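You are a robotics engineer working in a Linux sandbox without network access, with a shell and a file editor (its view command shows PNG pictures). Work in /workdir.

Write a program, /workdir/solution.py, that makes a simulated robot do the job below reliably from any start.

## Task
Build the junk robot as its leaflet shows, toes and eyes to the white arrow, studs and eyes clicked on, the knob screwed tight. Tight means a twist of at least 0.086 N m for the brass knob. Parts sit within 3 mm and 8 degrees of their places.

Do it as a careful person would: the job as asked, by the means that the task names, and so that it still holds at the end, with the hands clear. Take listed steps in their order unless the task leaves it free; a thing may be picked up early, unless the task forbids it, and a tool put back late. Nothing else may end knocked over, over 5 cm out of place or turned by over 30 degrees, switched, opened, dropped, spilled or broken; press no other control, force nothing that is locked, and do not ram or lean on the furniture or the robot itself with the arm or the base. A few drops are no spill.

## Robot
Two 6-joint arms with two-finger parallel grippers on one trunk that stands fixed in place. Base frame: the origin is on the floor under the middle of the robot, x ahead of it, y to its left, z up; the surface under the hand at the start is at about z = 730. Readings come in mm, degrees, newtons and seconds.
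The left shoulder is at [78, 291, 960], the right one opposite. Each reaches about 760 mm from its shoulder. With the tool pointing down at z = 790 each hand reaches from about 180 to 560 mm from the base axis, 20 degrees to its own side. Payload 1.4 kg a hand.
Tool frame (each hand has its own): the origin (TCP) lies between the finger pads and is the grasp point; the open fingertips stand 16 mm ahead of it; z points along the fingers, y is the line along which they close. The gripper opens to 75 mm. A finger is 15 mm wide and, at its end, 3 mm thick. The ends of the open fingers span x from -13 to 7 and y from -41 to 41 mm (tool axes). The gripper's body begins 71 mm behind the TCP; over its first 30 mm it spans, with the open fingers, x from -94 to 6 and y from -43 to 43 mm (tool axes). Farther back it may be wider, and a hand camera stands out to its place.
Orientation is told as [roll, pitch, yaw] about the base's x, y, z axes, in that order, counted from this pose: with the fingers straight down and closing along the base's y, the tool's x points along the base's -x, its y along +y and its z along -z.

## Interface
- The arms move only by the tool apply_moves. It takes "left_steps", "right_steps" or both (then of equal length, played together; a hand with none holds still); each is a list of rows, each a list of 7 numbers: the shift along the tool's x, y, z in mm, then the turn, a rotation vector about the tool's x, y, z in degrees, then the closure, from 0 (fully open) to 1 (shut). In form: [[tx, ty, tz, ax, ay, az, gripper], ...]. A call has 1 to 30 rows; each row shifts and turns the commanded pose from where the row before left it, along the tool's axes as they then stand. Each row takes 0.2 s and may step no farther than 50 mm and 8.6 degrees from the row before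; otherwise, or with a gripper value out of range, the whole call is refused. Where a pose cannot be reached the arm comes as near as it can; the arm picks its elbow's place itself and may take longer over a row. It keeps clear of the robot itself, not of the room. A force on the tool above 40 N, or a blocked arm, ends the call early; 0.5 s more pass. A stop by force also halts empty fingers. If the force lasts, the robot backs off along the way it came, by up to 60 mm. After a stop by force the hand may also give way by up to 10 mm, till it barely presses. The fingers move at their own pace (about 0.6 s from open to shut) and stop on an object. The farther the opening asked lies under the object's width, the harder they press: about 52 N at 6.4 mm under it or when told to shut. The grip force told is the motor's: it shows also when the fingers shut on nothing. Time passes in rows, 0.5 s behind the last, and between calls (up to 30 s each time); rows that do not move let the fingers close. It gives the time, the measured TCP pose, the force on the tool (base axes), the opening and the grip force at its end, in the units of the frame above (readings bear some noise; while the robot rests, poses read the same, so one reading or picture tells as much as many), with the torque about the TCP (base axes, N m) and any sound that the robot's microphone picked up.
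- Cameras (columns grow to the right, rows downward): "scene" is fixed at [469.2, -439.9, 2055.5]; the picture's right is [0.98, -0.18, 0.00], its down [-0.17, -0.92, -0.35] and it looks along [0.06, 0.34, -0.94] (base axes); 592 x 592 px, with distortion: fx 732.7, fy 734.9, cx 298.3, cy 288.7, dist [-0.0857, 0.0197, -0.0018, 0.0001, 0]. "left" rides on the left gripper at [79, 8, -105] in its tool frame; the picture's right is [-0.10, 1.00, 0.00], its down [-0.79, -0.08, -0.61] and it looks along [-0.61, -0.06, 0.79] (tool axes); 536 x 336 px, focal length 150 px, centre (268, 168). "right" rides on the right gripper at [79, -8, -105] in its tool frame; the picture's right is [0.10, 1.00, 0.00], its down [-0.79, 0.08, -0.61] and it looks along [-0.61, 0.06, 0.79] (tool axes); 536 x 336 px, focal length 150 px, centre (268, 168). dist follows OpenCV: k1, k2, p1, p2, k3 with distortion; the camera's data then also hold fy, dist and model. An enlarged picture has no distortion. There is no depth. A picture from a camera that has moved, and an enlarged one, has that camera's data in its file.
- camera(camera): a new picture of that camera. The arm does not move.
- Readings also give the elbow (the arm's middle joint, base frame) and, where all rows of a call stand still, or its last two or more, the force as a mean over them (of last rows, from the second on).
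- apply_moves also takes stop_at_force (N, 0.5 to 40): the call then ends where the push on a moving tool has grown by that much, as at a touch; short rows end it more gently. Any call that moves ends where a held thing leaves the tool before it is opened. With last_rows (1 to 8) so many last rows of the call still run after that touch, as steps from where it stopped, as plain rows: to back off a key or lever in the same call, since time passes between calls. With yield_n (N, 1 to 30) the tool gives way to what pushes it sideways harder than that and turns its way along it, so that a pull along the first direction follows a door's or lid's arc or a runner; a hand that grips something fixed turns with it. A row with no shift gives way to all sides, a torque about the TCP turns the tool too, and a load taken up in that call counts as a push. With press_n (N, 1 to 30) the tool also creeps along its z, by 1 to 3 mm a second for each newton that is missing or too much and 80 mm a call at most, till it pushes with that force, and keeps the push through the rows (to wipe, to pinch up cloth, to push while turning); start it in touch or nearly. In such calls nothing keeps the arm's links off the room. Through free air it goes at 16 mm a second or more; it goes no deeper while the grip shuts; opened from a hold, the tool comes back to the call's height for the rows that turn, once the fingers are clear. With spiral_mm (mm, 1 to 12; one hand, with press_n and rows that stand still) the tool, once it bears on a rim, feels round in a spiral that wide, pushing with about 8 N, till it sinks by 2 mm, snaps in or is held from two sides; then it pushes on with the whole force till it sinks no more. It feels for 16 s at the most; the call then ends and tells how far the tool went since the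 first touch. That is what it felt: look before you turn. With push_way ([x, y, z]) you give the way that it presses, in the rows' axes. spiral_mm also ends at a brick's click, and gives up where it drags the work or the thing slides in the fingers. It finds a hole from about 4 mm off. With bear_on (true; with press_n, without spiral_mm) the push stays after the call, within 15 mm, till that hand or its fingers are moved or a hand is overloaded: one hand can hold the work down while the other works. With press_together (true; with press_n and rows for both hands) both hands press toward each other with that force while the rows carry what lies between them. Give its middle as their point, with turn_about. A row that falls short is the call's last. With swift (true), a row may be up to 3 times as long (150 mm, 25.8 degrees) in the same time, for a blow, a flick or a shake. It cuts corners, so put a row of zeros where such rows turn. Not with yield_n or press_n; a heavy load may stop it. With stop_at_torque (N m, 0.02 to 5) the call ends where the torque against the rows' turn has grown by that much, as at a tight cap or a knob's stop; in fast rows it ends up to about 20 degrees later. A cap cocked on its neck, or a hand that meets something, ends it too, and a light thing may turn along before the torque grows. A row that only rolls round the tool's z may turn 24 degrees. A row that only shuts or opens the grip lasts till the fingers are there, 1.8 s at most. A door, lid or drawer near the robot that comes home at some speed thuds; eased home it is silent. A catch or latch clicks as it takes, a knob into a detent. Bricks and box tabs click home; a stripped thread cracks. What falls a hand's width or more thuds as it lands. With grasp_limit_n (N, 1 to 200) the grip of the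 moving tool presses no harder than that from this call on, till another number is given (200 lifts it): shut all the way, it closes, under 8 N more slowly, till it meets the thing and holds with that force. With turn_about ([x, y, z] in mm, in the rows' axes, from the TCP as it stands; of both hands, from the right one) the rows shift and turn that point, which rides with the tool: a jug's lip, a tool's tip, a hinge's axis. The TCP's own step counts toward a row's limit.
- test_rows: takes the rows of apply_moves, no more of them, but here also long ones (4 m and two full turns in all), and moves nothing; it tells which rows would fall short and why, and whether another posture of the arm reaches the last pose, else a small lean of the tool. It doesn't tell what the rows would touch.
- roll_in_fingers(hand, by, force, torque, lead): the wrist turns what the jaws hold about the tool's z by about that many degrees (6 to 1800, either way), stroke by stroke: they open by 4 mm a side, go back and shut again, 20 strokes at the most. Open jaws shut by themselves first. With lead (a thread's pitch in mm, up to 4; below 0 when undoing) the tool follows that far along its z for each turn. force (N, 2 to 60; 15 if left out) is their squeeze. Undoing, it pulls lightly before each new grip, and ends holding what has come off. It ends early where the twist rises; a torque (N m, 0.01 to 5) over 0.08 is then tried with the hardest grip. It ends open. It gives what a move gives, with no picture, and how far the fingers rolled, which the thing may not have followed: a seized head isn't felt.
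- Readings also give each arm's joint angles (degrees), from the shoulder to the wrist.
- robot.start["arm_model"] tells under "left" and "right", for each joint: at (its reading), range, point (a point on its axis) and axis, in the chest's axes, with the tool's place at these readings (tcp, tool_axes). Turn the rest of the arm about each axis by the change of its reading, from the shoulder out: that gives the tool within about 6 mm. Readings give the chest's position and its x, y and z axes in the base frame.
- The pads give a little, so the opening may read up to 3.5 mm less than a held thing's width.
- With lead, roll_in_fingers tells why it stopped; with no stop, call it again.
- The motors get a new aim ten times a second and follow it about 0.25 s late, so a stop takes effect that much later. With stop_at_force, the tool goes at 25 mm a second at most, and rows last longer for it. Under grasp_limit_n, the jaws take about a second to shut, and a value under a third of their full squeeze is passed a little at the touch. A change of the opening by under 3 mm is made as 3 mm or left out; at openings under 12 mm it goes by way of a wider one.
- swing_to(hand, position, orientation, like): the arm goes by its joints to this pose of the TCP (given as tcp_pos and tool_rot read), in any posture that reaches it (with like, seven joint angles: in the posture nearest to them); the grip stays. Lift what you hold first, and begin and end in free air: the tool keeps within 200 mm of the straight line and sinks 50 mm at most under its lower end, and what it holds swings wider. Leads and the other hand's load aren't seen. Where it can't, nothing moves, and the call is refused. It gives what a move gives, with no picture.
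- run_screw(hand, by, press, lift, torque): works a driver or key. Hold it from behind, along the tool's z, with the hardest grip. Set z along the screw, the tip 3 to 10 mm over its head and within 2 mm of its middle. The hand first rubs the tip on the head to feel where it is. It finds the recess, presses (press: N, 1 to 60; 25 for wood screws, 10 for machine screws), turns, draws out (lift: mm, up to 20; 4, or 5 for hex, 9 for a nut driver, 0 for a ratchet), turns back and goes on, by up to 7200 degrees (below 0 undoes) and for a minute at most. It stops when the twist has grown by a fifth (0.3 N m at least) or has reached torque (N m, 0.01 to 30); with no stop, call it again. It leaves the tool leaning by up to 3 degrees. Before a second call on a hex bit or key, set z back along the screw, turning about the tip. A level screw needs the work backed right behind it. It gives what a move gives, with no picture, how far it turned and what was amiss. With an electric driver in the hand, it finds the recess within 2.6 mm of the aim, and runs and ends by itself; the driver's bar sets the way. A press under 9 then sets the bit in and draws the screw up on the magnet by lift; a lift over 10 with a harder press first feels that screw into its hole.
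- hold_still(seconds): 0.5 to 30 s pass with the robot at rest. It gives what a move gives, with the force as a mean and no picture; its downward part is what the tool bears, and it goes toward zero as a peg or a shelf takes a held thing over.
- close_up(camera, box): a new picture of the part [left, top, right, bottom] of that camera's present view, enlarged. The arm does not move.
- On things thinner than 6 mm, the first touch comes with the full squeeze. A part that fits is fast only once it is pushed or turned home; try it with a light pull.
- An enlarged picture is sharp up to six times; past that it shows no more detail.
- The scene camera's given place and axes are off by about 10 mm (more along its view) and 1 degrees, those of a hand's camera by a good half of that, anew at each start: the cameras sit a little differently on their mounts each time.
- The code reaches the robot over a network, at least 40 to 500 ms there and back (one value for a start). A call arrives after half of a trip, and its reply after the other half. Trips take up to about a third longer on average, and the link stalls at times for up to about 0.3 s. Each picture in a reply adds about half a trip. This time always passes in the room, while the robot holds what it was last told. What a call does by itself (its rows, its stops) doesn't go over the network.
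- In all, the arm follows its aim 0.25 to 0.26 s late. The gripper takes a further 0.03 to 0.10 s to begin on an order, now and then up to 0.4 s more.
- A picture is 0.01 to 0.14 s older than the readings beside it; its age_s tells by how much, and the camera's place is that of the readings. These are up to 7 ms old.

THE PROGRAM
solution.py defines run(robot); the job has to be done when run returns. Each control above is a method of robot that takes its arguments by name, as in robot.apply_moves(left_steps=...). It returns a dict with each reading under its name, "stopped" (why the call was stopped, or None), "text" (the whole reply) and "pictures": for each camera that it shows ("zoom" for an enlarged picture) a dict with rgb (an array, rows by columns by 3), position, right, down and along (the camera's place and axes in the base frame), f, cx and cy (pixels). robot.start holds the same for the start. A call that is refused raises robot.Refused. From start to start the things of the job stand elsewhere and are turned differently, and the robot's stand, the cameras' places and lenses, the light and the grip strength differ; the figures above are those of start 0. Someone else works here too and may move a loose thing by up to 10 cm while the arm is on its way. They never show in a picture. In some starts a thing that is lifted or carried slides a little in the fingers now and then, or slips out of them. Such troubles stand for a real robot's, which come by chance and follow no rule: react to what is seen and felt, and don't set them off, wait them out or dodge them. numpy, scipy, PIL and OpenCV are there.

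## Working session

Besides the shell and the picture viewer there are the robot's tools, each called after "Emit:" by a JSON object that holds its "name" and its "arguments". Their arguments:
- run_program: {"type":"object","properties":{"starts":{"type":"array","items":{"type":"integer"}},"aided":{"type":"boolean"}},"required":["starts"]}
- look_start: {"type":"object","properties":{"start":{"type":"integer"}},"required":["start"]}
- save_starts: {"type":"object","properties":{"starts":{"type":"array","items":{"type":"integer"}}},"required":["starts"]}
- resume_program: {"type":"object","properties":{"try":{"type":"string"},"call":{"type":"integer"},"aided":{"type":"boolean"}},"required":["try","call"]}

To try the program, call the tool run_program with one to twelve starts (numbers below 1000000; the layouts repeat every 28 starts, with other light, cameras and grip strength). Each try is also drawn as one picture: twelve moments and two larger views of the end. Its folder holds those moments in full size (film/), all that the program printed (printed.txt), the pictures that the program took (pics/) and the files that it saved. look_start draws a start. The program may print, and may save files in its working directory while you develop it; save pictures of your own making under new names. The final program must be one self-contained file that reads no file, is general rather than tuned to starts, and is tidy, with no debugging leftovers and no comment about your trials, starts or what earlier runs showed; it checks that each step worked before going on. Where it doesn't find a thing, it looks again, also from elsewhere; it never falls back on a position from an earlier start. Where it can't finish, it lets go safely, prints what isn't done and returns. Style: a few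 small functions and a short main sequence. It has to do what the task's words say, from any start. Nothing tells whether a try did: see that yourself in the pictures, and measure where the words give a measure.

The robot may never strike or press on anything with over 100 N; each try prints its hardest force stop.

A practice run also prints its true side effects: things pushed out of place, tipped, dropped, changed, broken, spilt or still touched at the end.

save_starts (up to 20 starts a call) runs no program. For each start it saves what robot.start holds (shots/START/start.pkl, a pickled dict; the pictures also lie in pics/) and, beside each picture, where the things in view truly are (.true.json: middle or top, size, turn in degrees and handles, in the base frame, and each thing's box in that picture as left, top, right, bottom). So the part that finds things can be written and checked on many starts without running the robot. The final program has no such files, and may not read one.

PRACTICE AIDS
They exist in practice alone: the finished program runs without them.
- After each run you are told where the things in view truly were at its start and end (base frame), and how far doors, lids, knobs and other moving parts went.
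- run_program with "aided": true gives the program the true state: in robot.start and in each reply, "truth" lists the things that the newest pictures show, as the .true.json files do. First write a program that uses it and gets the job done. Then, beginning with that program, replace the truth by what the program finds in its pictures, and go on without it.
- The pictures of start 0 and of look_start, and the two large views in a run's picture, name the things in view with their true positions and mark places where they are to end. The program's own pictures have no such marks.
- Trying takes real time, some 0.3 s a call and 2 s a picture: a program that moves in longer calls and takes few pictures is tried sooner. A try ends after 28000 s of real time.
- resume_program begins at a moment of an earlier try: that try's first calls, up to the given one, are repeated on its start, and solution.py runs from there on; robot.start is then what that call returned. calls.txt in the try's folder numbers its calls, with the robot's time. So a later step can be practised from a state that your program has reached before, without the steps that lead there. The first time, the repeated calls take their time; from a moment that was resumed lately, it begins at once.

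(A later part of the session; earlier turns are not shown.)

```bash
cd /workdir/dev; cat src/9c_seat.py src/9d_job.py; cat lab.py
```

```text
# ---------------------------------------------------------------- putting parts on

def look_at_work(cell, arm, seat):
    """Measure, with both hands' cameras, how the held part stands to its peg. Returns whether both pictures bear that out."""
    def attempt(variant):
        lost, slip = variant
        for view in views * lost:
            fit([view], bodies[1:], {view.camera: spread(3.5, 0.3)}, cell.screens(), (70, 24, 8, 4))
        if slip:
            part.T = slipped(arm, *slip)
            fit(views, [part], {part: slipping(arm, 1.3)}, cell.screens(), (24, 10, 5))
        fit(views, bodies, free, cell.screens(), (10, 5, 3, 3))
        matches = [agreement(view, body, cell.screens()) for view in views for body in bodies[:2]]
        return 0.6 * min(matches) + 0.4 * np.mean(matches) - 0.02 * bool(slip) - 0.05 * lost

    part, watcher = arm.held, cell.other(arm)
    views = [a.camera.view(part.T[:3, 3], 55 if part.shape is TIN else 34) for a in (arm, watcher)]
    bodies = [part, seat.host] + cell.built(seat.host)
    if fit(views[:1], [part], {part: slipping(arm, 0.4)}, cell.screens(), (12, 5, 3))[0] < 0.3:
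        check_hold(cell, arm)
    swivel = {cell.head: flat(0.01, 8)} if seat.host is cell.head else {}
    fit(views, bodies, {arm.camera: spread(0.8, 0.25)} | swivel, cell.screens(), (35, 12, 6) if swivel else (20, 6))
    free = {part: spread(0.5, 0.4 if part.shape is TIN else 1), arm.camera: spread(0.5, 0.1),
            watcher.camera: spread(0.8, 0.1), cell.head if swivel else cell.stand: flat(0.01, 0.7)}
    score = keep_best(list(free), attempt, [(lost, slip) for slip in SLIPS for lost in (0, 1)], 0.44)
    arm.believe_camera()
    log("  work", score, seat.from_tip(part), np.cross(seat.at()[:3, 2], part.T[:3, 2]) / DEG, arm.force)
    snap("work", cell, views, bodies)
    return score > 0.33


def squared(part, seat, out):
    """The pose on the seat's axis that is nearest to how the part is turned now."""
    T = seat.at(out)
    return T @ pose(rot(Z * heading((inv(T) @ part.T)[:, 0]))) if part.shape.swing else T


def bring(cell, grip, seat):
    """Carry the held part to just off the tip of its peg. Returns how far out it is to be let go."""
    arm, part = grip.arm, grip.arm.held
    cost, turn, release = mountings(cell, grip, part, seat)
    log("  mounting", cost, release)
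    if turn is None:
        raise Trouble(f"the {part.shape.name} cannot be seated as it is held")
    postures = [arm.solve(seat.at(out) @ turn @ grip.local) for out in (seat.peg + 12, release)]
    if turn[2, 2] < 0:
        part.T = part.shape.flipped(part.T, Y)
    tip = seat.at(seat.peg)[:3, 3]
    with suppress(Blocked):
        watch(cell, arm, postures, tip)
    travel(cell, arm, postures[0])
    watch(cell, arm, postures, tip)
    check_hold(cell, arm)
    for a in (cell.other(arm), arm):
        locate_hand(cell, a, tip)
    return release


def line_up(cell, arm, seat):
    """Trim the wrist until a stroke of one joint takes the held part onto the peg. Returns that stroke for a mm."""
    part = arm.held
    holes = [-19 * X, 19 * X] if part.shape is TIN else [0 * X]
    for n in range(7):
        seen = look_at_work(cell, arm, seat)
        at, before, axis = seat.from_tip(part), arm.q, seat.at()[:3, 2]
        stroke, way = arm.stroke(arm.q, arm.hold[:3, 3], -axis)
        if n < 3 and (norm(at[:2]) > 9 or at[2] > 20 or angle(axis, part.T[:3, 2]) > 2.5 * DEG):
            arm.go(shift(-13 * way) @ squared(part, seat, seat.peg) @ inv(arm.hold), 8)
            continue
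        goal = arm.solve(squared(part, seat, seat.peg - 0.5) @ inv(arm.hold)) - stroke * max(at[2], 6)
        arm.trim(arm.tool(goal), apply(arm.hold, holes), way, 0.35 + 0.2 * (n > 0), 4)
        if arm.q is before or n > 2 and not seen:
            break
    if not seen:
        raise Trouble(f"the {seat.kind.name} and its peg do not show as expected")
    return stroke


def on_peg(seat, at):
    return -at[2] > {KNOB: 2, STUD: 2.5, EYEBALL: 4.1}.get(seat.kind, 3.5) and norm(at[:2]) < 3.5 - at[2] / 15


def coax(arm, seat):
    """Push the held part gently onto its peg, wiggling it; an eye toward the rod, so that the head does not turn."""
    way = unit(seat.at(2)[:3, 3] - apply(seat.host.T, Z * seat.local[2, 3])) if seat.level else Z
    arm.push(-way * (2.8 if seat.level else 5), arm.hold[:3, 3], 1.4 if seat.level else 2.5)


def ease_off(cell, arm, seat, stroke, rest):
    """Draw the hand back while the other's camera has the host pushed off its rest; rocking back would shake the part off."""
    for _ in range(4):
        lean = (apply(cell.other(arm).camera.T, rest) - seat.host.centre) @ seat.at()[:3, 2]
        log("  lean", lean)
        if lean < 1.2 or not on_peg(seat, seat.from_tip(arm.held)):
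            return
        arm.glide([arm.q - stroke * min(lean, 2.5)], 3, False)
        look_at_work(cell, arm, seat)


def thread(cell, arm, seat):
    """Start the held part onto its peg: by strokes of one joint, and by coaxing where it sticks."""
    for _ in range(4):
        stroke, at = line_up(cell, arm, seat), seat.from_tip(arm.held)
        rest = apply(inv(cell.other(arm).camera.T), seat.host.centre)
        for n in range(5):
            if n < 2 or at[2] > 1.5:
                arm.glide([arm.q + stroke * (at[2] + min(seat.peg - 1.5, 8) + n / 2)], 4, False)
            else:
                coax(arm, seat)
            look_at_work(cell, arm, seat)
            before, at = at, seat.from_tip(arm.held)
            if on_peg(seat, at) and seat.kind is EYEBALL:
                ease_off(cell, arm, seat, stroke, rest)
                at, rest = seat.from_tip(arm.held), apply(inv(cell.other(arm).camera.T), seat.host.centre)
            if on_peg(seat, at):
                return
            if norm(at[:2]) > 1.6 + abs(at[2]) / 5 or n > 1 and at[2] > before[2] - 0.4:
                break
        arm.glide([arm.q - stroke * (14 - at[2])], 6, False)
    raise Trouble(f"the {seat.kind.name} does not go onto its peg")


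def askew(seat, part):
    """By how much a part on a seat has to be turned to face the front."""
    return heading((inv(part.T) @ seat.at())[:, 0])


def slide(cell, arm, seat, release):
    """Move the held part along its peg until it is about so far out, coaxing it where it sticks."""
    part, most = arm.held, 20
    wanted = release - seat.peg + (8 if seat.kind is KNOB else 1 if seat.level else 5)
    for beyond in (3, 4, 7, 7, 10):
        at = seat.from_tip(part)
        if at[2] < wanted or not on_peg(seat, at):
            break
        step = min(at[2] - wanted + beyond, most)
        arm.go(squared(part, seat, seat.peg + at[2] - step) @ inv(arm.hold), 6, free=False)
        look_at_work(cell, arm, seat)
        most = 99 if at[2] - seat.from_tip(part)[2] > 0.6 * step else 20
        if most == 20 and seat.from_tip(part)[2] > wanted + 3 and not seat.level:
            coax(arm, seat)
            look_at_work(cell, arm, seat)
    if seat.kind in (SHOE, HEAD):
        if abs(askew(seat, part)) > 3 * DEG:
            arm.circle(part.T[:3, 3], askew(seat, part), 8)
        arm.trim(seat.at() @ inv(arm.hold), apply(arm.hold, [20 * X, -20 * X]), Z, 0.9, 100)


def drive_home(cell, arm, seat, release):
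    """Work the held part down its peg as its kind needs it."""
    with suppress(Trouble):
        if seat.kind not in (STUD, EYEBALL):
            slide(cell, arm, seat, release)
        for force, wiggle in ((24, 0), (33, 2)):
            if seat.kind is STUD and not arm.clicks:
                arm.push(-Z * force, arm.hold[:3, 3], wiggle)


def leave(cell, arm, seat):
    """Let go of the held part on its peg."""
    seat.part, seat.fast = arm.held, seat.kind in (STUD, EYEBALL) and arm.clicks > 0
    out = np.clip(seat.peg + seat.from_tip(arm.held)[2], 0, seat.peg if seat.level or seat.kind is KNOB else 1.5)
    let_go(cell, arm, seat.host)
    withdraw(cell, arm)
    seat.part.T = squared(seat.part, seat, out) if seat.kind.plain else seat.at(out)


def press(cell, seat):
    """Click a stud home under the fingertips."""
    def cost(arm, T):
        poses = shift(Z * 22) @ T, T
        return arm.strain(np.array(poses)).mean() + (1 + T[2, 2]) + max(4 * np.exp(-tip_room(cell, arm, P, 4, stud) / 3) for P in poses)

    stud = seat.part
    trials = [(arm, fingertips_at(arm, apply(stud.T, 11 * Z), RANDOM.uniform(0, 60), 40)) for arm in cell.arms * 150]
    arm, T = min(trials, key=lambda t: cost(*t))
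    if cost(arm, T) > 4:
        raise Trouble("no hand can press the stud")
    T, arm.clicks = hover(cell, arm, stud, shift(T[:3, 2] * [-3, -3, 0]) @ T, 4), 0
    arm.go(shift(-4 * Z) @ T, 5, free=False)
    for force in (24, 31, 36):
        if not arm.clicks:
            arm.push(-Z * force, Z * 16)
    seat.fast, seat.pressed = arm.clicks > 0, True
    log("  pressed", arm.clicks, apply(inv(stud.T), apply(arm.T, Z * 16)))
    snap("press", cell, [arm.camera.view(stud.centre, 40)], [stud])
    arm.go(shift(Z * 22) @ T, 8)


def pinch(cell, seat):
    """Click an eye home by squeezing it and the head between the fingers."""
    head, middle = cell.head, apply(seat.local, -12 * Z)
    grips = [Grip(arm, tool_on(middle, bearing, lean), 49) for arm in cell.arms for bearing in (90, 270) for lean in range(-90, 91, 5)]
    costs = [grip.arm.strain(shift(Z * 25) @ head.T @ grip.local) for grip in grips]
    costs = [cost + (crowding(cell, grip, head.T, head) if cost < np.inf else 0) for cost, grip in zip(costs, grips)]
    if min(costs) == np.inf:
        raise Trouble("no hand can pinch the eye")
    grip = grips[np.argmin(costs)]
    reach_for(cell, grip, head)
    grip.arm.clicks = 0
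    grip.arm.grip(0, grasp_limit_n=FIRM)
    log("  pinch", grip.arm.side, min(costs), grip.arm.gap)
    seat.fast, seat.pressed = grip.arm.clicks > 0, abs(grip.arm.gap - 45.3) < 0.9
    grip.arm.grip(66)
    withdraw(cell, grip.arm)


def twirl(cell, grip, knob, turn, squeeze, pace):
    """Give the knob one stroke; the squeeze limits the twist, as the pads slip. Returns the twist read at its end."""
    arm = grip.arm
    arm.trim(knob.T @ grip.local, [Z * 12], Z, 2, 2.5)
    arm.grip(0, grasp_limit_n=squeeze)
    torque = arm.circle(knob.T[:3, 3], turn, pace, -1.3 * turn)[arm.side + "_moment"][2]
    arm.grip(grip.width + 16)
    done = heading((inv(knob.T) @ arm.T @ inv(grip.local))[:, 0])
    log("  stroke", squeeze, done / DEG, torque)
    arm.glide([arm.solve(knob.T @ pose(rot(Z * t)) @ grip.local) for t in np.linspace(done, 0, 6)[1:]], 38)
    measure(cell, arm, knob, 1.0)
    return torque


def screw(cell, seat):
    """Run the knob down in a light grip until it sinks no more, then tighten it in short firm strokes."""
    knob, outs, light, firm = seat.part, [np.inf] * 3, [], []
    grip, turn = turning_grip(cell, knob, -130 * DEG)
    if grip is None:
        raise Trouble("no grip turns the knob")
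    reach_for(cell, grip, knob)
    while len(outs) < 6 or outs[-1] < outs[-3] + turn / 20:
        light.append(twirl(cell, grip, knob, turn, 8, 32))
        outs.append(seat.peg + seat.from_tip(knob)[2])
        log("  out", outs[-1])
    for squeeze in range(28, 44, 2):
        if not seat.fast and outs[-1] < 3:
            firm.append(twirl(cell, grip, knob, max(turn, -30 * DEG), squeeze, 10) - min(np.median(light), 0.03))
            locate_hand(cell, grip.arm, cell.tin.centre)
            measure(cell, grip.arm, knob, 1.0)
            seat.fast = len(firm) > 1 and min(firm[-2:]) > TIGHT and np.mean(firm[-2:]) > 1.35 * TIGHT
    withdraw(cell, grip.arm)


def put_on(cell, grip, seat):
    """Take the held part onto its peg and leave it there."""
    arm, release = grip.arm, bring(cell, grip, seat)
    thread(cell, arm, seat)
    drive_home(cell, arm, seat, release)
    at = seat.from_tip(arm.held)
    if seat.kind is not STUD and not arm.clicks and not on_peg(seat, at * [0.6, 0.6, 1] - 1.5 * Z):
        arm.go(shift(seat.at()[:3, 2] * (14 - at[2])) @ arm.T, 6, free=False)
        raise Trouble(f"the {seat.kind.name} has come off its peg")
    leave(cell, arm, seat)


def misfit(cell, seat):
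    """Look at the part on a seat: how far out along the peg it is, and by how much it is turned."""
    def attempt(start):
        body.T = seat.at(start[0]) @ pose(rot(Z * start[1] * DEG))
        free = {body: spread_in(body.T, [0.3, 0.3, 1.5], [1, 1, 6])} | {view.camera: spread(0.2, 0.03) for view in views}
        return fit(views, [body] + built, free, reaches=(18, 6, 3))[0] * np.sqrt(colour_match(views, body, built))

    part, body, built = seat.part, Body(seat.kind, None), cell.built(seat.part)
    spins = [0] if seat.kind.plain or seat.kind is TIN else [0, -15, 15, -35, 35]
    for outs in [[0]] + [np.arange(0, seat.peg + 2, 4)] * 2:
        middle, views = apply(seat.at(np.mean(outs)), part.shape.centre), []
        for _ in range(2):
            views.append(look_at(cell, middle, part.shape.radius + 18 + max(outs) / 2, part, views))
        for view in views:
            keep_best([view.camera], lambda doubt: fit([view], built, {view.camera: doubt * spread(0.6, 0.15)}, [part],
                                                       (10 * doubt, 6, 3)).sum() - doubt / 50, (1, 3))
        starts = [(out, spin) for out in outs for spin in spins] + [(0, spin) for spin in range(55, 320, 20) if len(spins) > 1]
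        score = keep_best([body] + [view.camera for view in views], attempt, starts, 0.55)
        off = inv(seat.at()) @ body.T
        log("  seat", score, off[:3, 3], rotvec(off[:3, :3]) / DEG)
        snap("seat", cell, views, [body] + built)
        if score > 0.33:
            part.T = seat.at(off[2, 3] * (seat.level or off[2, 3] > HOME)) @ pose(rot(Z * heading(off[:, 0]) * (part is not cell.tin)))
            return off[2, 3], 0 if part.shape.plain else heading(off[:, 0])
    search_for(cell, seat)
    raise Trouble(f"the {seat.kind.name} does not show on its peg")


def search_for(cell, seat):
    """Free a seat if its part is found to lie elsewhere."""
    part, local, known = seat.part, seat.part.local, len(cell.loose(seat.kind))
    part.carrier = part.local = None
    try:
        look_round(cell, [seat.kind])
    finally:
        if part.T is not None and part.sure and len(cell.loose(seat.kind)) > known:
            seat.part, seat.pressed = None, False
        else:
            part.carrier, part.local = seat.host, local


def adjust(cell, seat):
    """Take hold of a part on its peg again and move it home."""
    part = seat.part
    if seat.kind in (SHOE, HEAD) and abs(askew(seat, part)) > 8 * DEG:
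        grip = turning_grip(cell, part, askew(seat, part))[0]
    else:
        grip = min(free_grips(cell, part, 6), key=lambda g: g[0], default=(0, None))[1]
    seat.play = min(seat.play + DEG, 6.5 * DEG)
    if grip:
        pick(cell, grip, part)
        drive_home(cell, grip.arm, seat, 0)
        leave(cell, grip.arm, seat)


def fetch(cell, seat):
    """Get a part for a seat into a hand, so held that it can be put on."""
    for _ in range(8):
        if cell.changed:
            look_round(cell, [seat.kind])
        part, grip, place = next_move(cell, seat)
        if grip is None:
            bring_near(cell, part)
            continue
        lift(cell, grip, part)
        if place is None:
            return grip
        lay_down(cell, grip.arm, place)
    raise Trouble(f"no way to take the {seat.kind.name}")


def prepare(cell, seat):
    """Arrange the work for a seat. The stand is turned for the eyes early, as the head covers the lid that turns it."""
    if seat.kind is TIN:
        gather(cell)
    elif seat.kind in (STUD, COG, LIMB):
        turn_stand(cell, best_turn(cell, seat))
    elif seat.kind is COLLAR:
        turn_stand(cell, best_turn(cell, Seat(EYEBALL, cell.tin, (0, -18, 105), 7, FRONT)))


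def mount(cell, seat):
    """Bring a part onto a seat and see to it that it is home."""
    finish = {STUD: press, EYEBALL: pinch, KNOB: screw}.get(seat.kind, adjust)
    if cell.changed:
        look_round(cell, [seat.kind])
    if not seat.part:
        prepare(cell, seat)
        put_on(cell, fetch(cell, seat), seat)
        if finish is not adjust and not seat.fast:
            finish(cell, seat)
    for _ in range(4):
        if seat.fast:
            seat.part.T = squared(seat.part, seat, 0)
            return
        out, turn = misfit(cell, seat)
        if out < HOME and abs(turn) < seat.play if finish is adjust else seat.pressed and out < 0.7:
            return
        finish(cell, seat)
        if seat.kind is HEAD:
            cell.seats[-1].fast = False
    raise Trouble(f"the {seat.kind.name} is not home")


def set_down(cell, arm):
    """Lay the held part on the board: as it should lie or, failing that, as it is held."""
    holds = [(0, Grip(arm, inv(arm.hold), arm.gap))]
    for rests in (None, [DOWN @ arm.hold[:3, :3]]):
        grip, place = way_aside(cell, arm.held, holds, rests)
        if grip:
            return lay_down(cell, arm, place)
    raise Trouble(f"no free place for the {arm.held.shape.name}")


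def free_hands(cell):
    """Let go safely of whatever the hands still hold."""
    for arm in cell.arms:
        if arm.opening == 0:
            arm.grip(0)
            if arm.held not in (None, cell.stand) and arm.gap < 2:
                arm.held.carrier = arm.held.local = arm.held = None
            if arm.held is cell.stand:
                let_go(cell, arm)
            elif arm.held:
                set_down(cell, arm)
            else:
                arm.grip(arm.gap + 14)


def leaflet(cell):
    """The seats, in the leaflet's order."""
    stand, tin, head = cell.stand, cell.tin, cell.head
    return [*[Seat(kind, stand, (x, 0, z), 98.2 - z) for kind, z in ((SHOE, 16), (REEL, 28), (CHINA, 60)) for x in (-19, 19)],
            Seat(TIN, stand, (0, 0, 74), 24.2),
            *[Seat(STUD, tin, (x, 0, 70), 7) for x in (-29, 29)],
            Seat(COG, tin, (0, -22, 42), 15, FRONT),
            *[Seat(LIMB, tin, (37 * s, 0, 49), 20, rot(Z * s * np.pi / 2) @ FRONT) for s in (-1, 1)],
            Seat(COLLAR, tin, (0, 0, 70), 94.4), Seat(HEAD, tin, (0, 0, 82), 82.4),
            *[Seat(EYEBALL, head, (x, -18, 23), 7, FRONT) for x in (12.5, -12.5)],
            *[Seat(kind, tin, (0, 0, z), 164.4 - z) for kind, z in ((DOME, 118), (BLUE, 140), (KNOB, 154))]]


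def get_ready(cell):
    """Find the board, learn how the cameras and the arms are off, and find the parts."""
    find_board(cell)
    for arm in cell.arms:
        arm.resync()
        measure_mount(arm)
    persist(cell, park)
    align_scene(cell)
    for arm in cell.arms:
        persist(cell, calibrate, arm)
    persist(cell, look_round, [part.shape for part in cell.parts])


def persist(cell, step, *arguments):
    """Try a step until it has worked, shunning the postures in which it failed."""
    for arm in cell.arms:
        arm.mishaps = []
    for _ in range(np.clip(cell.patience, 2, 8)):
        try:
            for arm in cell.arms:
                arm.resync()
            free_hands(cell)
            return step(cell, *arguments)
        except Exception as trouble:
            print(f"Trying again: {trouble}")
            cell.changed, cell.patience = True, cell.patience - 1
            for arm in cell.arms:
                arm.mishaps.append(arm.q)
    raise Trouble("too many mishaps")


def agenda(seats):
    """The seats in order; those whose parts may have shifted meanwhile come up again."""
    head, knob = next(seat for seat in seats if seat.kind is HEAD), seats[-1]
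    return seats[:-3] + [head] + seats[-3:] + [head, knob] * 2 + [seat for seat in seats if seat.kind in (COG, LIMB)]


def run(robot):
    cell = Cell(robot)
    steps = agenda(cell.seats)
    try:
        get_ready(cell)
        while steps:
            persist(cell, mount, steps[0])
            steps.pop(0)
        print("The junk robot is built.")
    except Trouble as trouble:
        print(f"Giving up ({trouble}). Not done:", ", ".join(seat.kind.name for seat in cell.seats if seat in steps))
    with suppress(Trouble):
        persist(cell, park)


"""dev harness: call counting, checkpoints, overlays"""
from dv import *
import traceback,io
cv2.setNumThreads(1)
SHAPES={id(v):k for k,v in vars(main).items() if isinstance(v,Shape)}
class Bot:
    cap=limit=1e9
    def __init__(s,robot): s._r=robot;s.n=0;s.start=robot.start;s.Refused=robot.Refused;s.clock=0;s.last=None
    def __getattr__(s,name):
        def f(**k):
            if s.n>s.limit or time.time()-T0>s.cap: raise Stop()
            s.n+=1
            try: r=getattr(s._r,name)(**k)
            except s.Refused: _log('REFUSED',name);raise
            s.clock=r.get('clock',s.clock);s.last=r
            for l in r['text'].split('\n'):
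                if any(w in l.lower() for w in('sound','heard','click','thud','crack','short','meet')): _log('SOUND',l[:200])
            return r
        return f
BOT=None;OUT=None
class Pk(pickle.Pickler):
    def persistent_id(s,o): return 'bot' if isinstance(o,Bot) else SHAPES.get(id(o)) if isinstance(o,Shape) else None
class Un(pickle.Unpickler):
    def persistent_load(s,k): return BOT if k=='bot' else getattr(main,k)
def ckpt(*o):
    Pk(open(f'ck{BOT.n}.pkl','wb')).dump((BOT.n,o));_log(f'== ckpt clock {BOT.clock:.0f} cpu {time.process_time():.0f} real {time.time()-T0:.0f}')
def load(path):
    n,o=Un(open(path,'rb')).load()
    if BOT: BOT.n=n
    return o
def begin(robot):
    global BOT,T0;BOT=Bot(robot);T0=time.time();os.makedirs('ov',exist_ok=True);os.makedirs('st',exist_ok=True);return BOT
def _snap(tag,cell,views,bodies):
    Image.fromarray(np.hstack([label(draw(v,bodies,cell.screens())[:336],f'{BOT.n} {tag}') for v in views])).save(f'ov/{BOT.n:04}_{tag}.jpg',quality=88)
def _log(*a): print(f'#{BOT.n if BOT else 0}',*[np.round(x,2) if isinstance(x,(float,np.floating,np.ndarray)) else x for x in a],flush=True,file=OUT)
main.snap=snap=_snap;main.log=log=_log
def pack(v): return dict(rgb=v.rgb,f=v.f,cx=v.middle[0]+.5,cy=v.middle[1]+.5,T=v.camera.T.copy(),cam=v.camera.name,gain=v.camera.gain.copy())

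_play,_glide=Arm.play,Arm.glide
def _rec(x): pickle.dump(x,open('moves.pkl','ab'))
def play(s,commands,**o):
    q,t=s.q,s.told;r=_play(s,commands,**o)
    _rec(dict(n=BOT.n,side=s.side,q0=q,told=t,cmd=np.array(commands),q1=s.q,f=s.force,m=r[s.side+'_moment'],held=s.held and s.held.shape.name,o=o,by=sys._getframe(1).f_code.co_name,goal=getattr(s,'_goal',None),lead=s.lead.copy(),stopped=r['stopped']));s._goal=None
    return r
def glide(s,way,*a,**o):
    s._goal=(way[-1],a,o);return _glide(s,way,*a,**o)
Arm.play,Arm.glide=play,glide
def resume(robot,path):
    global CELL;begin(robot);cell,seats=load('/workdir/runs/'+path);CELL=cell
    return cell,seats

_zoom=Camera.zoom;CELL=None
_init=Cell.__init__
def init(s,r):
    global CELL;_init(s,r);CELL=s
Cell.__init__=init
class Pk2(Pk):
    def persistent_id(s,o): return 'Z' if isinstance(o,np.ndarray) and o.size>50000 else Pk.persistent_id(s,o)
def zoom(s,*a):
    v=_zoom(s,*a)
    if CELL and os.path.isdir('st'):
        Pk2(open(f'st/{BOT.n}.pkl','wb')).dump((CELL,s.name,v.f,v.middle,cv2.imencode('.png',v.rgb)[1].tobytes()))
    return v
Camera.zoom=zoom
def up(cell):
    for a in cell.arms:
        if not hasattr(a,'aim'): a.aim=frames(a.told)[-1]
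    return cell
def state(run,*ns,frozen=False):
    """cell as it was at the last of these pictures, and the views"""
    o=[Un(open(f'/workdir/runs/{run}/st/{n}.pkl','rb')).load() for n in ns];cell=o[-1][0]
    cam=lambda c,name:next(x for x in [c.scene]+[a.camera for a in c.arms] if x.name==name)
    return cell,[View(dict(rgb=cv2.imdecode(np.frombuffer(png,np.uint8),1),f=f,cx=m[0]+.5,cy=m[1]+.5),cam(c if frozen else cell,name)) for c,name,f,m,png in o]


class Stop(BaseException): pass
def whole(robot,path=None,which=None,cap=115):
    """the whole job with checkpoints; the long log goes to log.txt"""
    global OUT;import resource
    OUT=open('log.txt','w');notes=[];Bot.cap=cap*60
    def say(*a):
        if sys.exc_info()[1] is not None and not isinstance(sys.exc_info()[1],(Trouble,Stop)): traceback.print_exc(file=OUT);notes.append('BUG')
        _log('!!',*a);notes.append(f'#{BOT.n} '+' '.join(map(str,a)).replace('Trying again: ','').replace('the ','')[:48])
    main.print=say;done=0
    try:
        if path: cell,seats=resume(robot,path)
        else: cell=Cell(begin(robot));seats=cell.seats;get_ready(cell);ckpt(cell,seats)
        for s in agenda(seats) if which is None else [seats[i] for i in which]:
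            _log('==== seat',seats.index(s),s.kind.name);Bot.limit=BOT.n+500
            try: persist(cell,mount,s);done+=1
            except (Trouble,Stop):
                say('GAVE UP',s.kind.name);Bot.limit=1e9;cell.changed=True
                if s.kind not in (STUD,COG,LIMB,EYEBALL) or seats[-1].part or time.time()-T0>Bot.cap: break
            ckpt(cell,seats)
        persist(cell,park)
    except Stop: notes.append('TIME CAP')
    except Exception: traceback.print_exc(file=OUT);OUT.flush();notes.append(traceback.format_exc(limit=-1)[-300:])
    print('; '.join(notes)[-500:]);print(f'done {done} cpu {time.process_time():.0f} real {time.time()-T0:.0f} MB {resource.getrusage(0).ru_maxrss//1024}')
def moves(run):
    f=open(f'/workdir/runs/{run}/moves.pkl','rb');o={}
    try:
        while 1: m=pickle.load(f);o[m['n']]=m
    except EOFError: return o
```

```bash
cd /workdir/dev; cat src/9a_plan.py
```

```text
# ---------------------------------------------------------------- choosing grips

FRONT = rot(X * np.pi / 2)


class Seat:
    """Where a part belongs: on which host, at what pose there, and how far its peg stands out from that."""

    def __init__(self, kind, host, place, peg, R=EYE):
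        self.kind, self.host, self.local, self.peg = kind, host, pose(R, place), peg
        self.level, self.part, self.fast, self.pressed, self.play = R[2, 2] < 0.5, None, False, False, 4.5 * DEG
        self.turns = [(pose(rot(Z * spin * DEG)) @ about(kind.centre, Y * flip), 0 if kind.plain else abs(spin) / 140)
                      for spin in range(-kind.swing, kind.swing + 1, 15) for flip in (0, np.pi)[:1 + kind.ends_alike]]

    def at(self, out=0.0):
        """The part's pose when it is so far out along the peg."""
        return self.host.T @ self.local @ shift(Z * out)

    def from_tip(self, part):
        """Where a part's hole is, seen from the tip of the peg."""
        return apply(inv(self.at(self.peg)), part.T[:3, 3])


class Grip:
    """One way for an arm to take a part: the tool's pose in the part's frame, and the width there."""

    def __init__(self, arm, local, width):
        self.arm, self.local, self.width = arm, local, width


def tool_on(point, bearing, lean):
    """The tool's pose, in a part's frame, for taking it at a point."""
    R = rot(Z * (bearing + 90) * DEG) @ rot(-Y * lean * DEG) @ DOWN
    return pose(R, point - R @ [3 * -R[2, 0] - 0.5, 0, 11 if point[2] < 15 else 6])


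@cache
def catalogue(kind):
    """All grips on a kind of part: tool poses, widths, and a number shared by those that differ only by its symmetry."""
    def closes_freely(T):
        return clearance(fingers(T, width + 1) + [Body(HAND, T)], part, 1) > 0 and clearance(fingers(T, width + 8), part, 3) > 2.2

    entries, part = [], [Body(kind, np.eye(4))]
    for point, width, bearings, *tilt in kind.grips:
        tilt = about(np.array(point), Y * sum(tilt) * DEG)
        for bearing in [0] if bearings is ALL_ROUND else np.r_[bearings, np.add(bearings, 180)]:
            for lean in np.arange(-180, 180, 7.5):
                tools = (tilt @ shift(Z * up) @ tool_on(point, bearing, lean) for up in np.arange(0, 4, 0.7))
                tool = next(filter(closes_freely, tools), None)
                spins = () if tool is None else np.arange(0, 360, 15) * DEG if bearings is ALL_ROUND else [0]
                entries += [(pose(rot(Z * spin)) @ tool, width, len(entries) + n * (not kind.plain))
                            for n, spin in enumerate(spins)]
    return [np.array(column) for column in zip(*entries)]


class Chances:
    """What each grip of the catalogue costs each arm on a part that lies at T, leaving aside what is around it."""

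    def __init__(self, cell, kind, T):
        self.arms, self.T, (self.tools, self.widths, _) = cell.arms, T, catalogue(kind)
        upward = T[2] @ self.tools
        i = np.flatnonzero((abs(upward[:, 1]) < 0.55) & (upward[:, 2] < -0.45))
        tools, spans = T @ self.tools[i], np.ones((len(i), 1, 3))
        spans[:, 0, 1] = self.widths[i] / 2 + 7
        tips = box((-7, 6), (-1, 1), (16,)) * spans @ tools[:, :3, :3].swapaxes(1, 2) + tools[:, None, :3, 3]
        self.lifts, self.costs = np.zeros(len(upward)), np.full((2, len(upward)), np.inf, np.float32)
        self.lifts[i] = lifts = (ground(cell, tips) + 1.8 - tips[..., 2]).max(1, initial=0)
        tools[:, 2, 3] += lifts
        for costs, arm in zip(self.costs, cell.arms):
            costs[i] = (0.7 * arm.strain(tools) + 0.3 * arm.strain(shift(Z * 25) @ tools)
                        + 1.2 * (1 + tools[:, 2, 2]) + abs(tools[:, 2, 1]) + np.where(lifts < 5, 0.1 * lifts, np.inf))
        self.costs = (self.costs + 0.3 * (self.widths != self.widths[0])).ravel()

    def grip(self, n):
        side, n = divmod(n, len(self.tools))
        return Grip(self.arms[side], shift(self.T[2, :3] * self.lifts[n]) @ self.tools[n], self.widths[n])

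    def ranked(self):
        return [(self.costs[n], self.grip(n)) for n in np.argsort(self.costs)[:np.isfinite(self.costs).sum()]]


def room(cell, grip, T, part, spare):
    """The clearance of an arm that has a part at T between its fingers, with spare mm of opening."""
    bodies = grip.arm.bodies(grip.arm.solve(T @ grip.local), grip.width + spare, False)
    return clearance(bodies, cell.obstacles(grip.arm, part), 9)


def crowding(cell, grip, T, part):
    """How unwelcome a grip is for what lies around it."""
    gaps = []
    for height in (0, 8, 25):
        gaps.append(room(cell, grip, shift(Z * height) @ T, part, 12))
        if gaps[-1] < len(gaps):
            return np.inf
    return 0.15 * (9 - gaps[1])


def seat_costs(arm, tools, seat):
    """What it costs an arm to seat a part with each of its turns and each of these grips, leaving aside what is around."""
    turns, extra = map(np.array, zip(*seat.turns))
    tip, tools = seat.at(seat.peg + 12), turns[:, None] @ tools
    slant = np.arcsin(unit(tip[:3, 3] - arm.shoulder) @ tip[:3, 2])
    strains = arm.strain(tip @ tools.reshape(-1, 4, 4)).reshape(tools.shape[:2])
    return strains + 2 * (1 + tools[..., 2, 2]) ** 2 + 4 * slant ** 2 + extra[:, None] + norm(tools[..., :2, 3]) ** 2 / 1000


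def mountings(cell, grip, part, seat):
    """The cheapest way to seat a part held so: cost, the part's turn on the seat, and how far out it is let go."""
    best, costs = (np.inf, None, None), seat_costs(grip.arm, grip.local, seat)[:, 0]
    fall = np.clip(seat.peg - 20, 0, 40)
    for n in np.argsort(costs):
        if costs[n] >= min(best[0], 5):
            break
        turn, reached, least = seat.turns[n][0], np.inf, np.inf
        for out in [*np.linspace(seat.peg + 12, 6, int(seat.peg / 15) + 2), 0]:
            T = seat.at(out) @ turn
            if leeway(grip.arm.solve(T @ grip.local)) < 0 or (gap := room(cell, grip, T, part, 6)) < (3 if out and fall else 0.5):
                break
            reached, least = out, min(least, gap) if out else least
        cost = costs[n] + (reached / 30 if fall else 3 * np.exp(-least / 2.5))
        if reached <= fall and cost < best[0]:
            best = cost, turn, reached
    return best


def awkwardness(cell, part, T):
    """How bad a place is for a part: far from both shoulders, close to the trunk or close to other things."""
    body = Body(part.shape, T)
    far = min(norm((body.centre - arm.shoulder)[:2]) for arm in cell.arms)
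    cramped = 30 - clearance([body], cell.resting(part), 30) + 0.4 * max(0, 150 - norm((body.centre - cell.stand.centre)[:2]))
    return max(far - 520, 0) / 30 + max(310 - body.centre[0], 0) / 20 + cramped / 15 + on_edge(cell, body)


def free_places(cell, part, rests=None, most=250):
    """Poses in which a part could be laid on the board, clear of the others; upright, unless other rests are given."""
    kind, places, others = part.shape, [], cell.resting(part)
    rests = rests or [EYE, DOWN][:1 + kind.ends_alike]
    for _ in range(10 * most):
        R = rot(Z * RANDOM.uniform(0, 2 * np.pi)) @ rests[RANDOM.integers(len(rests))]
        spot = apply(cell.board.T, [*RANDOM.uniform(-1, 1, 2) * (BOARD.pieces[0].half[:2] - min(kind.radius, 45) - 8), 0])
        T = pose(R, spot - R @ kind.centre * [1, 1, 0] - Z * (kind.corners @ R[2]).min())
        if norm((spot - cell.stand.centre)[:2]) > 110 and clearance([Body(kind, T)], others) > 14:
            places.append(T)
        if len(places) == most:
            break
    return places


def cheapest_chain(steps, finish):
    """The cheapest (place, grip) pairs that lead from place 0 to a finish: take, lay down, take, and so on."""
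    levels = [finish]
    for _ in range(2 * (len(steps) > 1)):
        levels.append((steps[1:] + (steps[1:] + levels[-1]).min(1)[:, None]).min(0) + 0.8)
    hops = np.argmin([(steps[0] + level).min() for level in levels])
    chain = [(0, np.argmin(steps[0] + levels[hops]))]
    for level in levels[:hops][::-1]:
        place = 1 + np.argmin(steps[1:, chain[-1][1]] + (steps[1:] + level).min(1))
        chain += [(place, chain[-1][1]), (place, np.argmin(steps[place] + level))]
    return chain


def way_to_seat(cell, part, seat, places):
    """The cost of bringing a part to its seat, the first grip, and where that lays it down (None: on the seat)."""
    chances, (tools, _, sorts) = [Chances(cell, part.shape, T) for T in [part.T] + places], catalogue(part.shape)
    steps, sorts = np.float32([c.costs for c in chances]), np.r_[sorts, sorts + len(sorts)]
    finish = np.float32([seat_costs(arm, tools, seat).min(0) for arm in cell.arms]).ravel()
    best, checked = (9.0, None, None), set()

    def cost():
        return sum(steps[pair] for pair in chain) + 0.4 * (len(chain) - 1) + finish[last]

    for attempt in range(400):
        chain = cheapest_chain(steps, finish)
        last = chain[-1][1]
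        if cost() > best[0] - 0.1 - 0.005 * attempt:
            break
        for place, n in set(chain) - checked:
            extra = crowding(cell, chances[place].grip(n), chances[place].T, part)
            steps[place, n] += extra
            steps[place] += min(extra, 0.1) * (place > 0)
        if sorts[last] not in checked:
            finish[sorts == sorts[last]] = mountings(cell, chances[chain[-1][0]].grip(last), part, seat)[0]
        checked |= {*chain, sorts[last]}
        if cost() < best[0]:
            best = cost(), chances[0].grip(chain[0][1]), chances[chain[1][0]].T if len(chain) > 1 else None
    return best


def way_to_right(cell, part):
    """The cost, the grip and the place for laying a toppled part down as upright as may be; from there it settles by itself."""
    kind, tilt = part.shape, part.shape.tilt(part.T)
    turns = [rot(axis * by * DEG) for axis in (Y, X)[:2 - kind.plain] for by in range(-180, 180, 15)]
    places = free_places(cell, part, [R for R in turns if 55 * DEG < tilt - kind.tilt(R) < 125 * DEG] + [EYE] * int(tilt < 1), 700)
    here, there = Chances(cell, kind, part.T), [Chances(cell, kind, T) for T in places]
    costs = here.costs + [c.costs + 2.5 * kind.tilt(c.T) + awkwardness(cell, part, c.T) / 2 for c in there]
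    at_start = cache(lambda n: crowding(cell, here.grip(n), part.T, part))
    for place, n in zip(*np.unravel_index(np.argsort(costs, axis=None)[:min(np.isfinite(costs).sum(), 20000)], costs.shape)):
        if at_start(n) < np.inf and crowding(cell, here.grip(n), shift(Z) @ places[place], part) < np.inf:
            return 3 + kind.tilt(places[place]), here.grip(n), places[place]
    return 9.0, None, None


def next_move(cell, seat):
    """Which part to take, by which grip (None: it has to be brought near first), and where to lay it for a new grip."""
    loose = [part for part in cell.loose(seat.kind) if part.sure]
    if not loose:
        raise Trouble(f"no {seat.kind.name} is in sight")
    plans = [(*way_to_seat(cell, part, seat, []), part) for part in loose]
    for part in loose * int(min(plan[0] - plan[3].regrips for plan in plans) > 2.2):
        plans.append((*way_to_seat(cell, part, seat, free_places(cell, part)), part))
        if seat.kind.tilt(part.T) > 50 * DEG and min(plan[0] for plan in plans) > 4:
            plans.append((*way_to_right(cell, part), part))
    cost, grip, T, part = min(plans, key=lambda plan: (plan[0], awkwardness(cell, plan[3], plan[3].T)))
    log("  plan", cost)
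    return part, grip, T


def way_aside(cell, part, holds, rests=None):
    """The best of these grips (with their costs) for laying a part down in easy reach, and where; or None twice."""
    places = np.array(free_places(cell, part, rests))
    bad = np.array([awkwardness(cell, part, T) + max(T[0, 3] + 60 - cell.stand.T[0, 3], 0) / 150 for T in places])
    bad += angle(places[:, :3, 0], cell.stand.T[:3, 0]) / 2 * (part.shape is HEAD)
    bad += 9 * (norm(places[:, :3, 3] - part.T[:3, 3]) < 80) * (not part.carrier)
    costs = np.array([cost + bad + grip.arm.strain(places @ grip.local) for cost, grip in holds])
    for n in np.argsort(costs, axis=None)[:min(np.isfinite(costs).sum(), 300)]:
        grip, T = holds[n // len(places)][1], places[n % len(places)]
        if crowding(cell, grip, shift(Z * 2 * bool(part.carrier)) @ T, part) < 0.8:
            return grip, T
    return None, None


def free_grips(cell, part, most):
    """Some grips, with their costs, that take a part where it lies."""
    found = []
    for cost, grip in Chances(cell, part.shape, part.T).ranked():
        cost += crowding(cell, grip, part.T, part) if len(found) < most else np.inf
        found += [(cost, grip)] * int(cost < np.inf)
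    return found


def good_pulls(cell, part):
    """Shifts that would slide a part to a better place, with their costs."""
    now, pulls, others = awkwardness(cell, part, part.T), [], cell.resting(part)
    gap, level = clearance([part], others, 3), ground(cell, apply(part.T, part.shape.corners)).max()
    for _ in range(500):
        pull = rot(Z * RANDOM.uniform(0, 2 * np.pi)) @ X * RANDOM.uniform(20, 130)
        way = [Body(part.shape, shift(step) @ part.T) for step in np.linspace(pull / 8, pull, 8)]
        levels = ground(cell, np.array([body.centre for body in way]))
        beyond = (abs(apply(inv(cell.board.T), way[-1].centre)[:2]) - BOARD.pieces[0].half[:2]).max()
        cost = awkwardness(cell, part, way[-1].T) + norm(pull) / 150 + (levels.min() < level)
        if cost < now - 0.1 and levels.max() <= level and beyond < 45:
            pulls.append((cost + 2 * (clearance(way, others, 3) < gap - 1), pull))
    return pulls


def fingertips_at(arm, point, lean, roll):
    """A pose, drawn at random, in which the fingertips are at a point; they lean by so many degrees and roll by up to so many."""
    corners, (aside, share) = box((-6.5, 5.5), (0,), (16,)), RANDOM.uniform(-1, 1, 2)
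    R = rot(Z * (heading(point - arm.shoulder) + 0.5 * aside)) @ rot(-Y * lean * DEG) @ DOWN @ rot(Z * share * roll * DEG)
    return pose(R, point - R @ corners[np.argmin(corners @ R[2])])


def tip_room(cell, arm, T, gap, part):
    """The clearance of an arm whose fingers are at T, apart from the part that they touch."""
    q = arm.solve(T)
    return clearance(arm.bodies(q, gap), cell.obstacles(arm, part), 10) if leeway(q) > DEG else 0


def rake_gap(part):
    return 0.4 * part.shape.grips[0][1]


def rakes(cell, part):
    """Ways, drawn at random, to hook the fingers' edges over a part's far rim: cost, arm, tool pose and the way they rake."""
    skin, gap = apply(part.T, part.shape.skin[:, :3]), rake_gap(part)
    for arm in cell.arms * 500:
        top = apply(part.T, part.shape.grips[RANDOM.integers(len(part.shape.grips))][0])
        top[2] = skin[norm((skin - top)[:, :2]) < 8, 2].max() - 1
        lean = np.interp(norm((top - arm.shoulder)[:2]), [380, 730], [0, 64]) + RANDOM.uniform(-10, 10)
        T = fingertips_at(arm, top, lean, 75) @ shift(Z * RANDOM.uniform(4, 16))
        way, depth = unit(T[:3, 0] * [1, 1, 0]), top[2] - apply(T, [[6, s * gap / 2, 16] for s in (1, -1)])[:, 2].max()
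        if depth < 0.5 or leeway(arm.solve(T)) < 0:
            continue
        behind = (shift(-way * by) @ T for by in np.arange(6, 60, 1.5))
        T = next((P for P in behind if clearance(fingers(P, gap), [part], 3) > 1.5), None)
        if T is not None and all(tip_room(cell, arm, shift(Z * up) @ T, gap, part) > 1 + up / 8 for up in (0, 22)):
            yield arm.strain(T) - min(depth, 6) / 4 + abs(T[2, 1]), arm, T, way


def best_drag(cell, part):
    """An arm, a tool pose and a shift by which the fingertips rake a part to a better place; or None."""
    starts = list(rakes(cell, part))
    trials = [(cost + extra + arm.strain(shift(pull) @ T) + 3 * angle(way, pull), arm, T, pull)
              for cost, pull in good_pulls(cell, part) for extra, arm, T, way in starts if angle(way, pull) < 25 * DEG]
    for _, arm, T, pull in sorted(trials, key=lambda t: t[0]):
        if all(tip_room(cell, arm, shift(step) @ T, rake_gap(part), part) > 0.5 for step in np.linspace(pull, pull / 6, 6)):
            return arm, T, pull
    return None


def handy_grips(cell, kind):
    """The usual grips on a kind of part that can take it somewhere on the bare board."""
    spots = RANDOM.uniform(-1, 1, (150, 3)) * [220, 135, 0]
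    chances = [Chances(cell, kind, cell.board.T @ pose(rot(Z * RANDOM.uniform(0, 2 * np.pi)), spot)) for spot in spots]
    costs, (_, widths, sorts), grips = np.array([c.costs for c in chances]), catalogue(kind), {}
    for n in np.argsort(costs.min(0))[:(costs.min(0) < 1.2).sum()]:
        place, sort = chances[costs[:, n].argmin()], (n // len(sorts), sorts[n % len(sorts)])
        grip = place.grip(n)
        if sort not in grips and grip.width == widths[0]:
            if clearance(grip.arm.hand(place.T @ grip.local, grip.width), cell.fixed, 1) >= 1:
                grips[sort] = grip
    return list(grips.values())


def best_turn(cell, seat):
    """By how much to turn the stand so that an arm works well at a seat."""
    stand, start, best = cell.stand, cell.stand.T, (np.inf, 0)
    grips, senses = handy_grips(cell, seat.kind), {-1, 0, 1}
    for turn in sorted(np.arange(-260, 270, 10) * DEG, key=abs):
        stand.T, bother = start @ pose(rot(Z * turn)), 0.4 * (turn != 0) + 0.25 * abs(turn)
        if bother + 0.4 > best[0] or turn and len(free_grips(cell, stand, 2)) < 2:
            senses.discard(np.sign(turn))
        if np.sign(turn) in senses:
            grips.sort(key=lambda grip: seat_costs(grip.arm, grip.local, seat).min())
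            costs = sorted(min(mountings(cell, grip, None, seat)[0], 4) for grip in grips[:12])
            best = min(best, (bother + np.mean(costs[:4]), turn))
    stand.T = start
    log("  best turn", best[0], best[1] / DEG)
    return best[1]


def free_turn(cell, grip, part, wanted):
    """How much of a wanted turn about its own axis a grip can give a part."""
    start, reached = part.T, 0
    for turn in np.linspace(0, wanted, int(abs(wanted) / (8 * DEG)) + 2):
        part.T = start @ pose(rot(Z * turn))
        if leeway(grip.arm.solve(part.T @ grip.local)) < 3 * DEG or room(cell, grip, part.T, part, 14) < 2.5:
            break
        reached = turn
    part.T = start
    return reached


def turning_grip(cell, part, wanted):
    """The grip that turns a part most of the wanted way, if there is any, and how far that is."""
    trials = [(cost + 3 * abs(wanted - turn) + norm(apply(grip.local, 6 * Z)[:2]) / 50, grip, turn)
              for cost, grip in Chances(cell, part.shape, part.T).ranked() if (turn := free_turn(cell, grip, part, wanted))]
    return min(trials, key=lambda t: t[0], default=(0, None, 0))[1:]


def viewpoint(cell, arm, point, across, screens, work, steep=False):
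    """The worth of the best posture for seeing a point square to a direction, from above if steep; and that posture."""
    spots, obstacles = point + 7 * np.vstack([EYE, -EYE, 0 * X]), cell.obstacles(arm) + work
    best = -np.inf, None
    for n in range(4000):
        if n > 300 and best[0] > 0.95 + 0.4 * steep * (2 * any(across) - 1) - n / 2500:
            break
        bearing = heading(point - arm.shoulder) + RANDOM.uniform(-1.2, 1.2)
        aside, distance = rot(Z * bearing) @ Y * RANDOM.uniform(-0.4, 0.4), RANDOM.uniform(150, 300 + 160 * (n > 600))
        q = aiming(arm, point + aside * distance, distance, bearing, *RANDOM.uniform([-10, 5], [95, 35]) * DEG) if n else arm.q
        if n > 200 and n % 3 == 0 and best[1] is not None:
            q = best[1] + RANDOM.normal(0, [4, 5, 5, 7, 9, 20]) * DEG
        camera = arm.tool(q) @ arm.mount
        if n and leeway(q) < 0 or min(arm.tool(q)[2, 3], camera[2, 3]) < BOARD_LEVEL + (65 if n else 55):
            continue
        sight = point - camera[:3, 3]
        worth = min(np.sin(angle(sight, across)), 0.85) + steep * min(-unit(sight)[2], 0.85) - norm(sight) / 400
        worth -= 0.2 + 0.15 * arm.strain(arm.tool(q)) if n else 0
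        if worth + 1 > best[0] and angle(sight, camera[:3, 2]) < 40 * DEG:
            worth += visible(camera[:3, 3], spots, screens + arm.bodies(q)).mean()
            if worth > best[0] and clearance(arm.bodies(q), obstacles, 20) >= (20 if n else 13):
                best = worth, q
    return best


def watch(cell, worker, postures, point):
    """Bring the other arm's camera to see, from another side, a point that an arm works at."""
    own = point - (worker.tool(postures[0]) @ worker.mount)[:3, 3]
    work, screens = [b for q in postures for b in worker.whole(q)], cell.resting() + worker.bodies(postures[0], laden=False)
    for _ in range(3):
        q = viewpoint(cell, cell.other(worker), point, own, screens, work)[1]
        if q is not None:
            with suppress(Blocked):
                return move(cell, cell.other(worker), q)
    raise Blocked("no place from which to watch")
```

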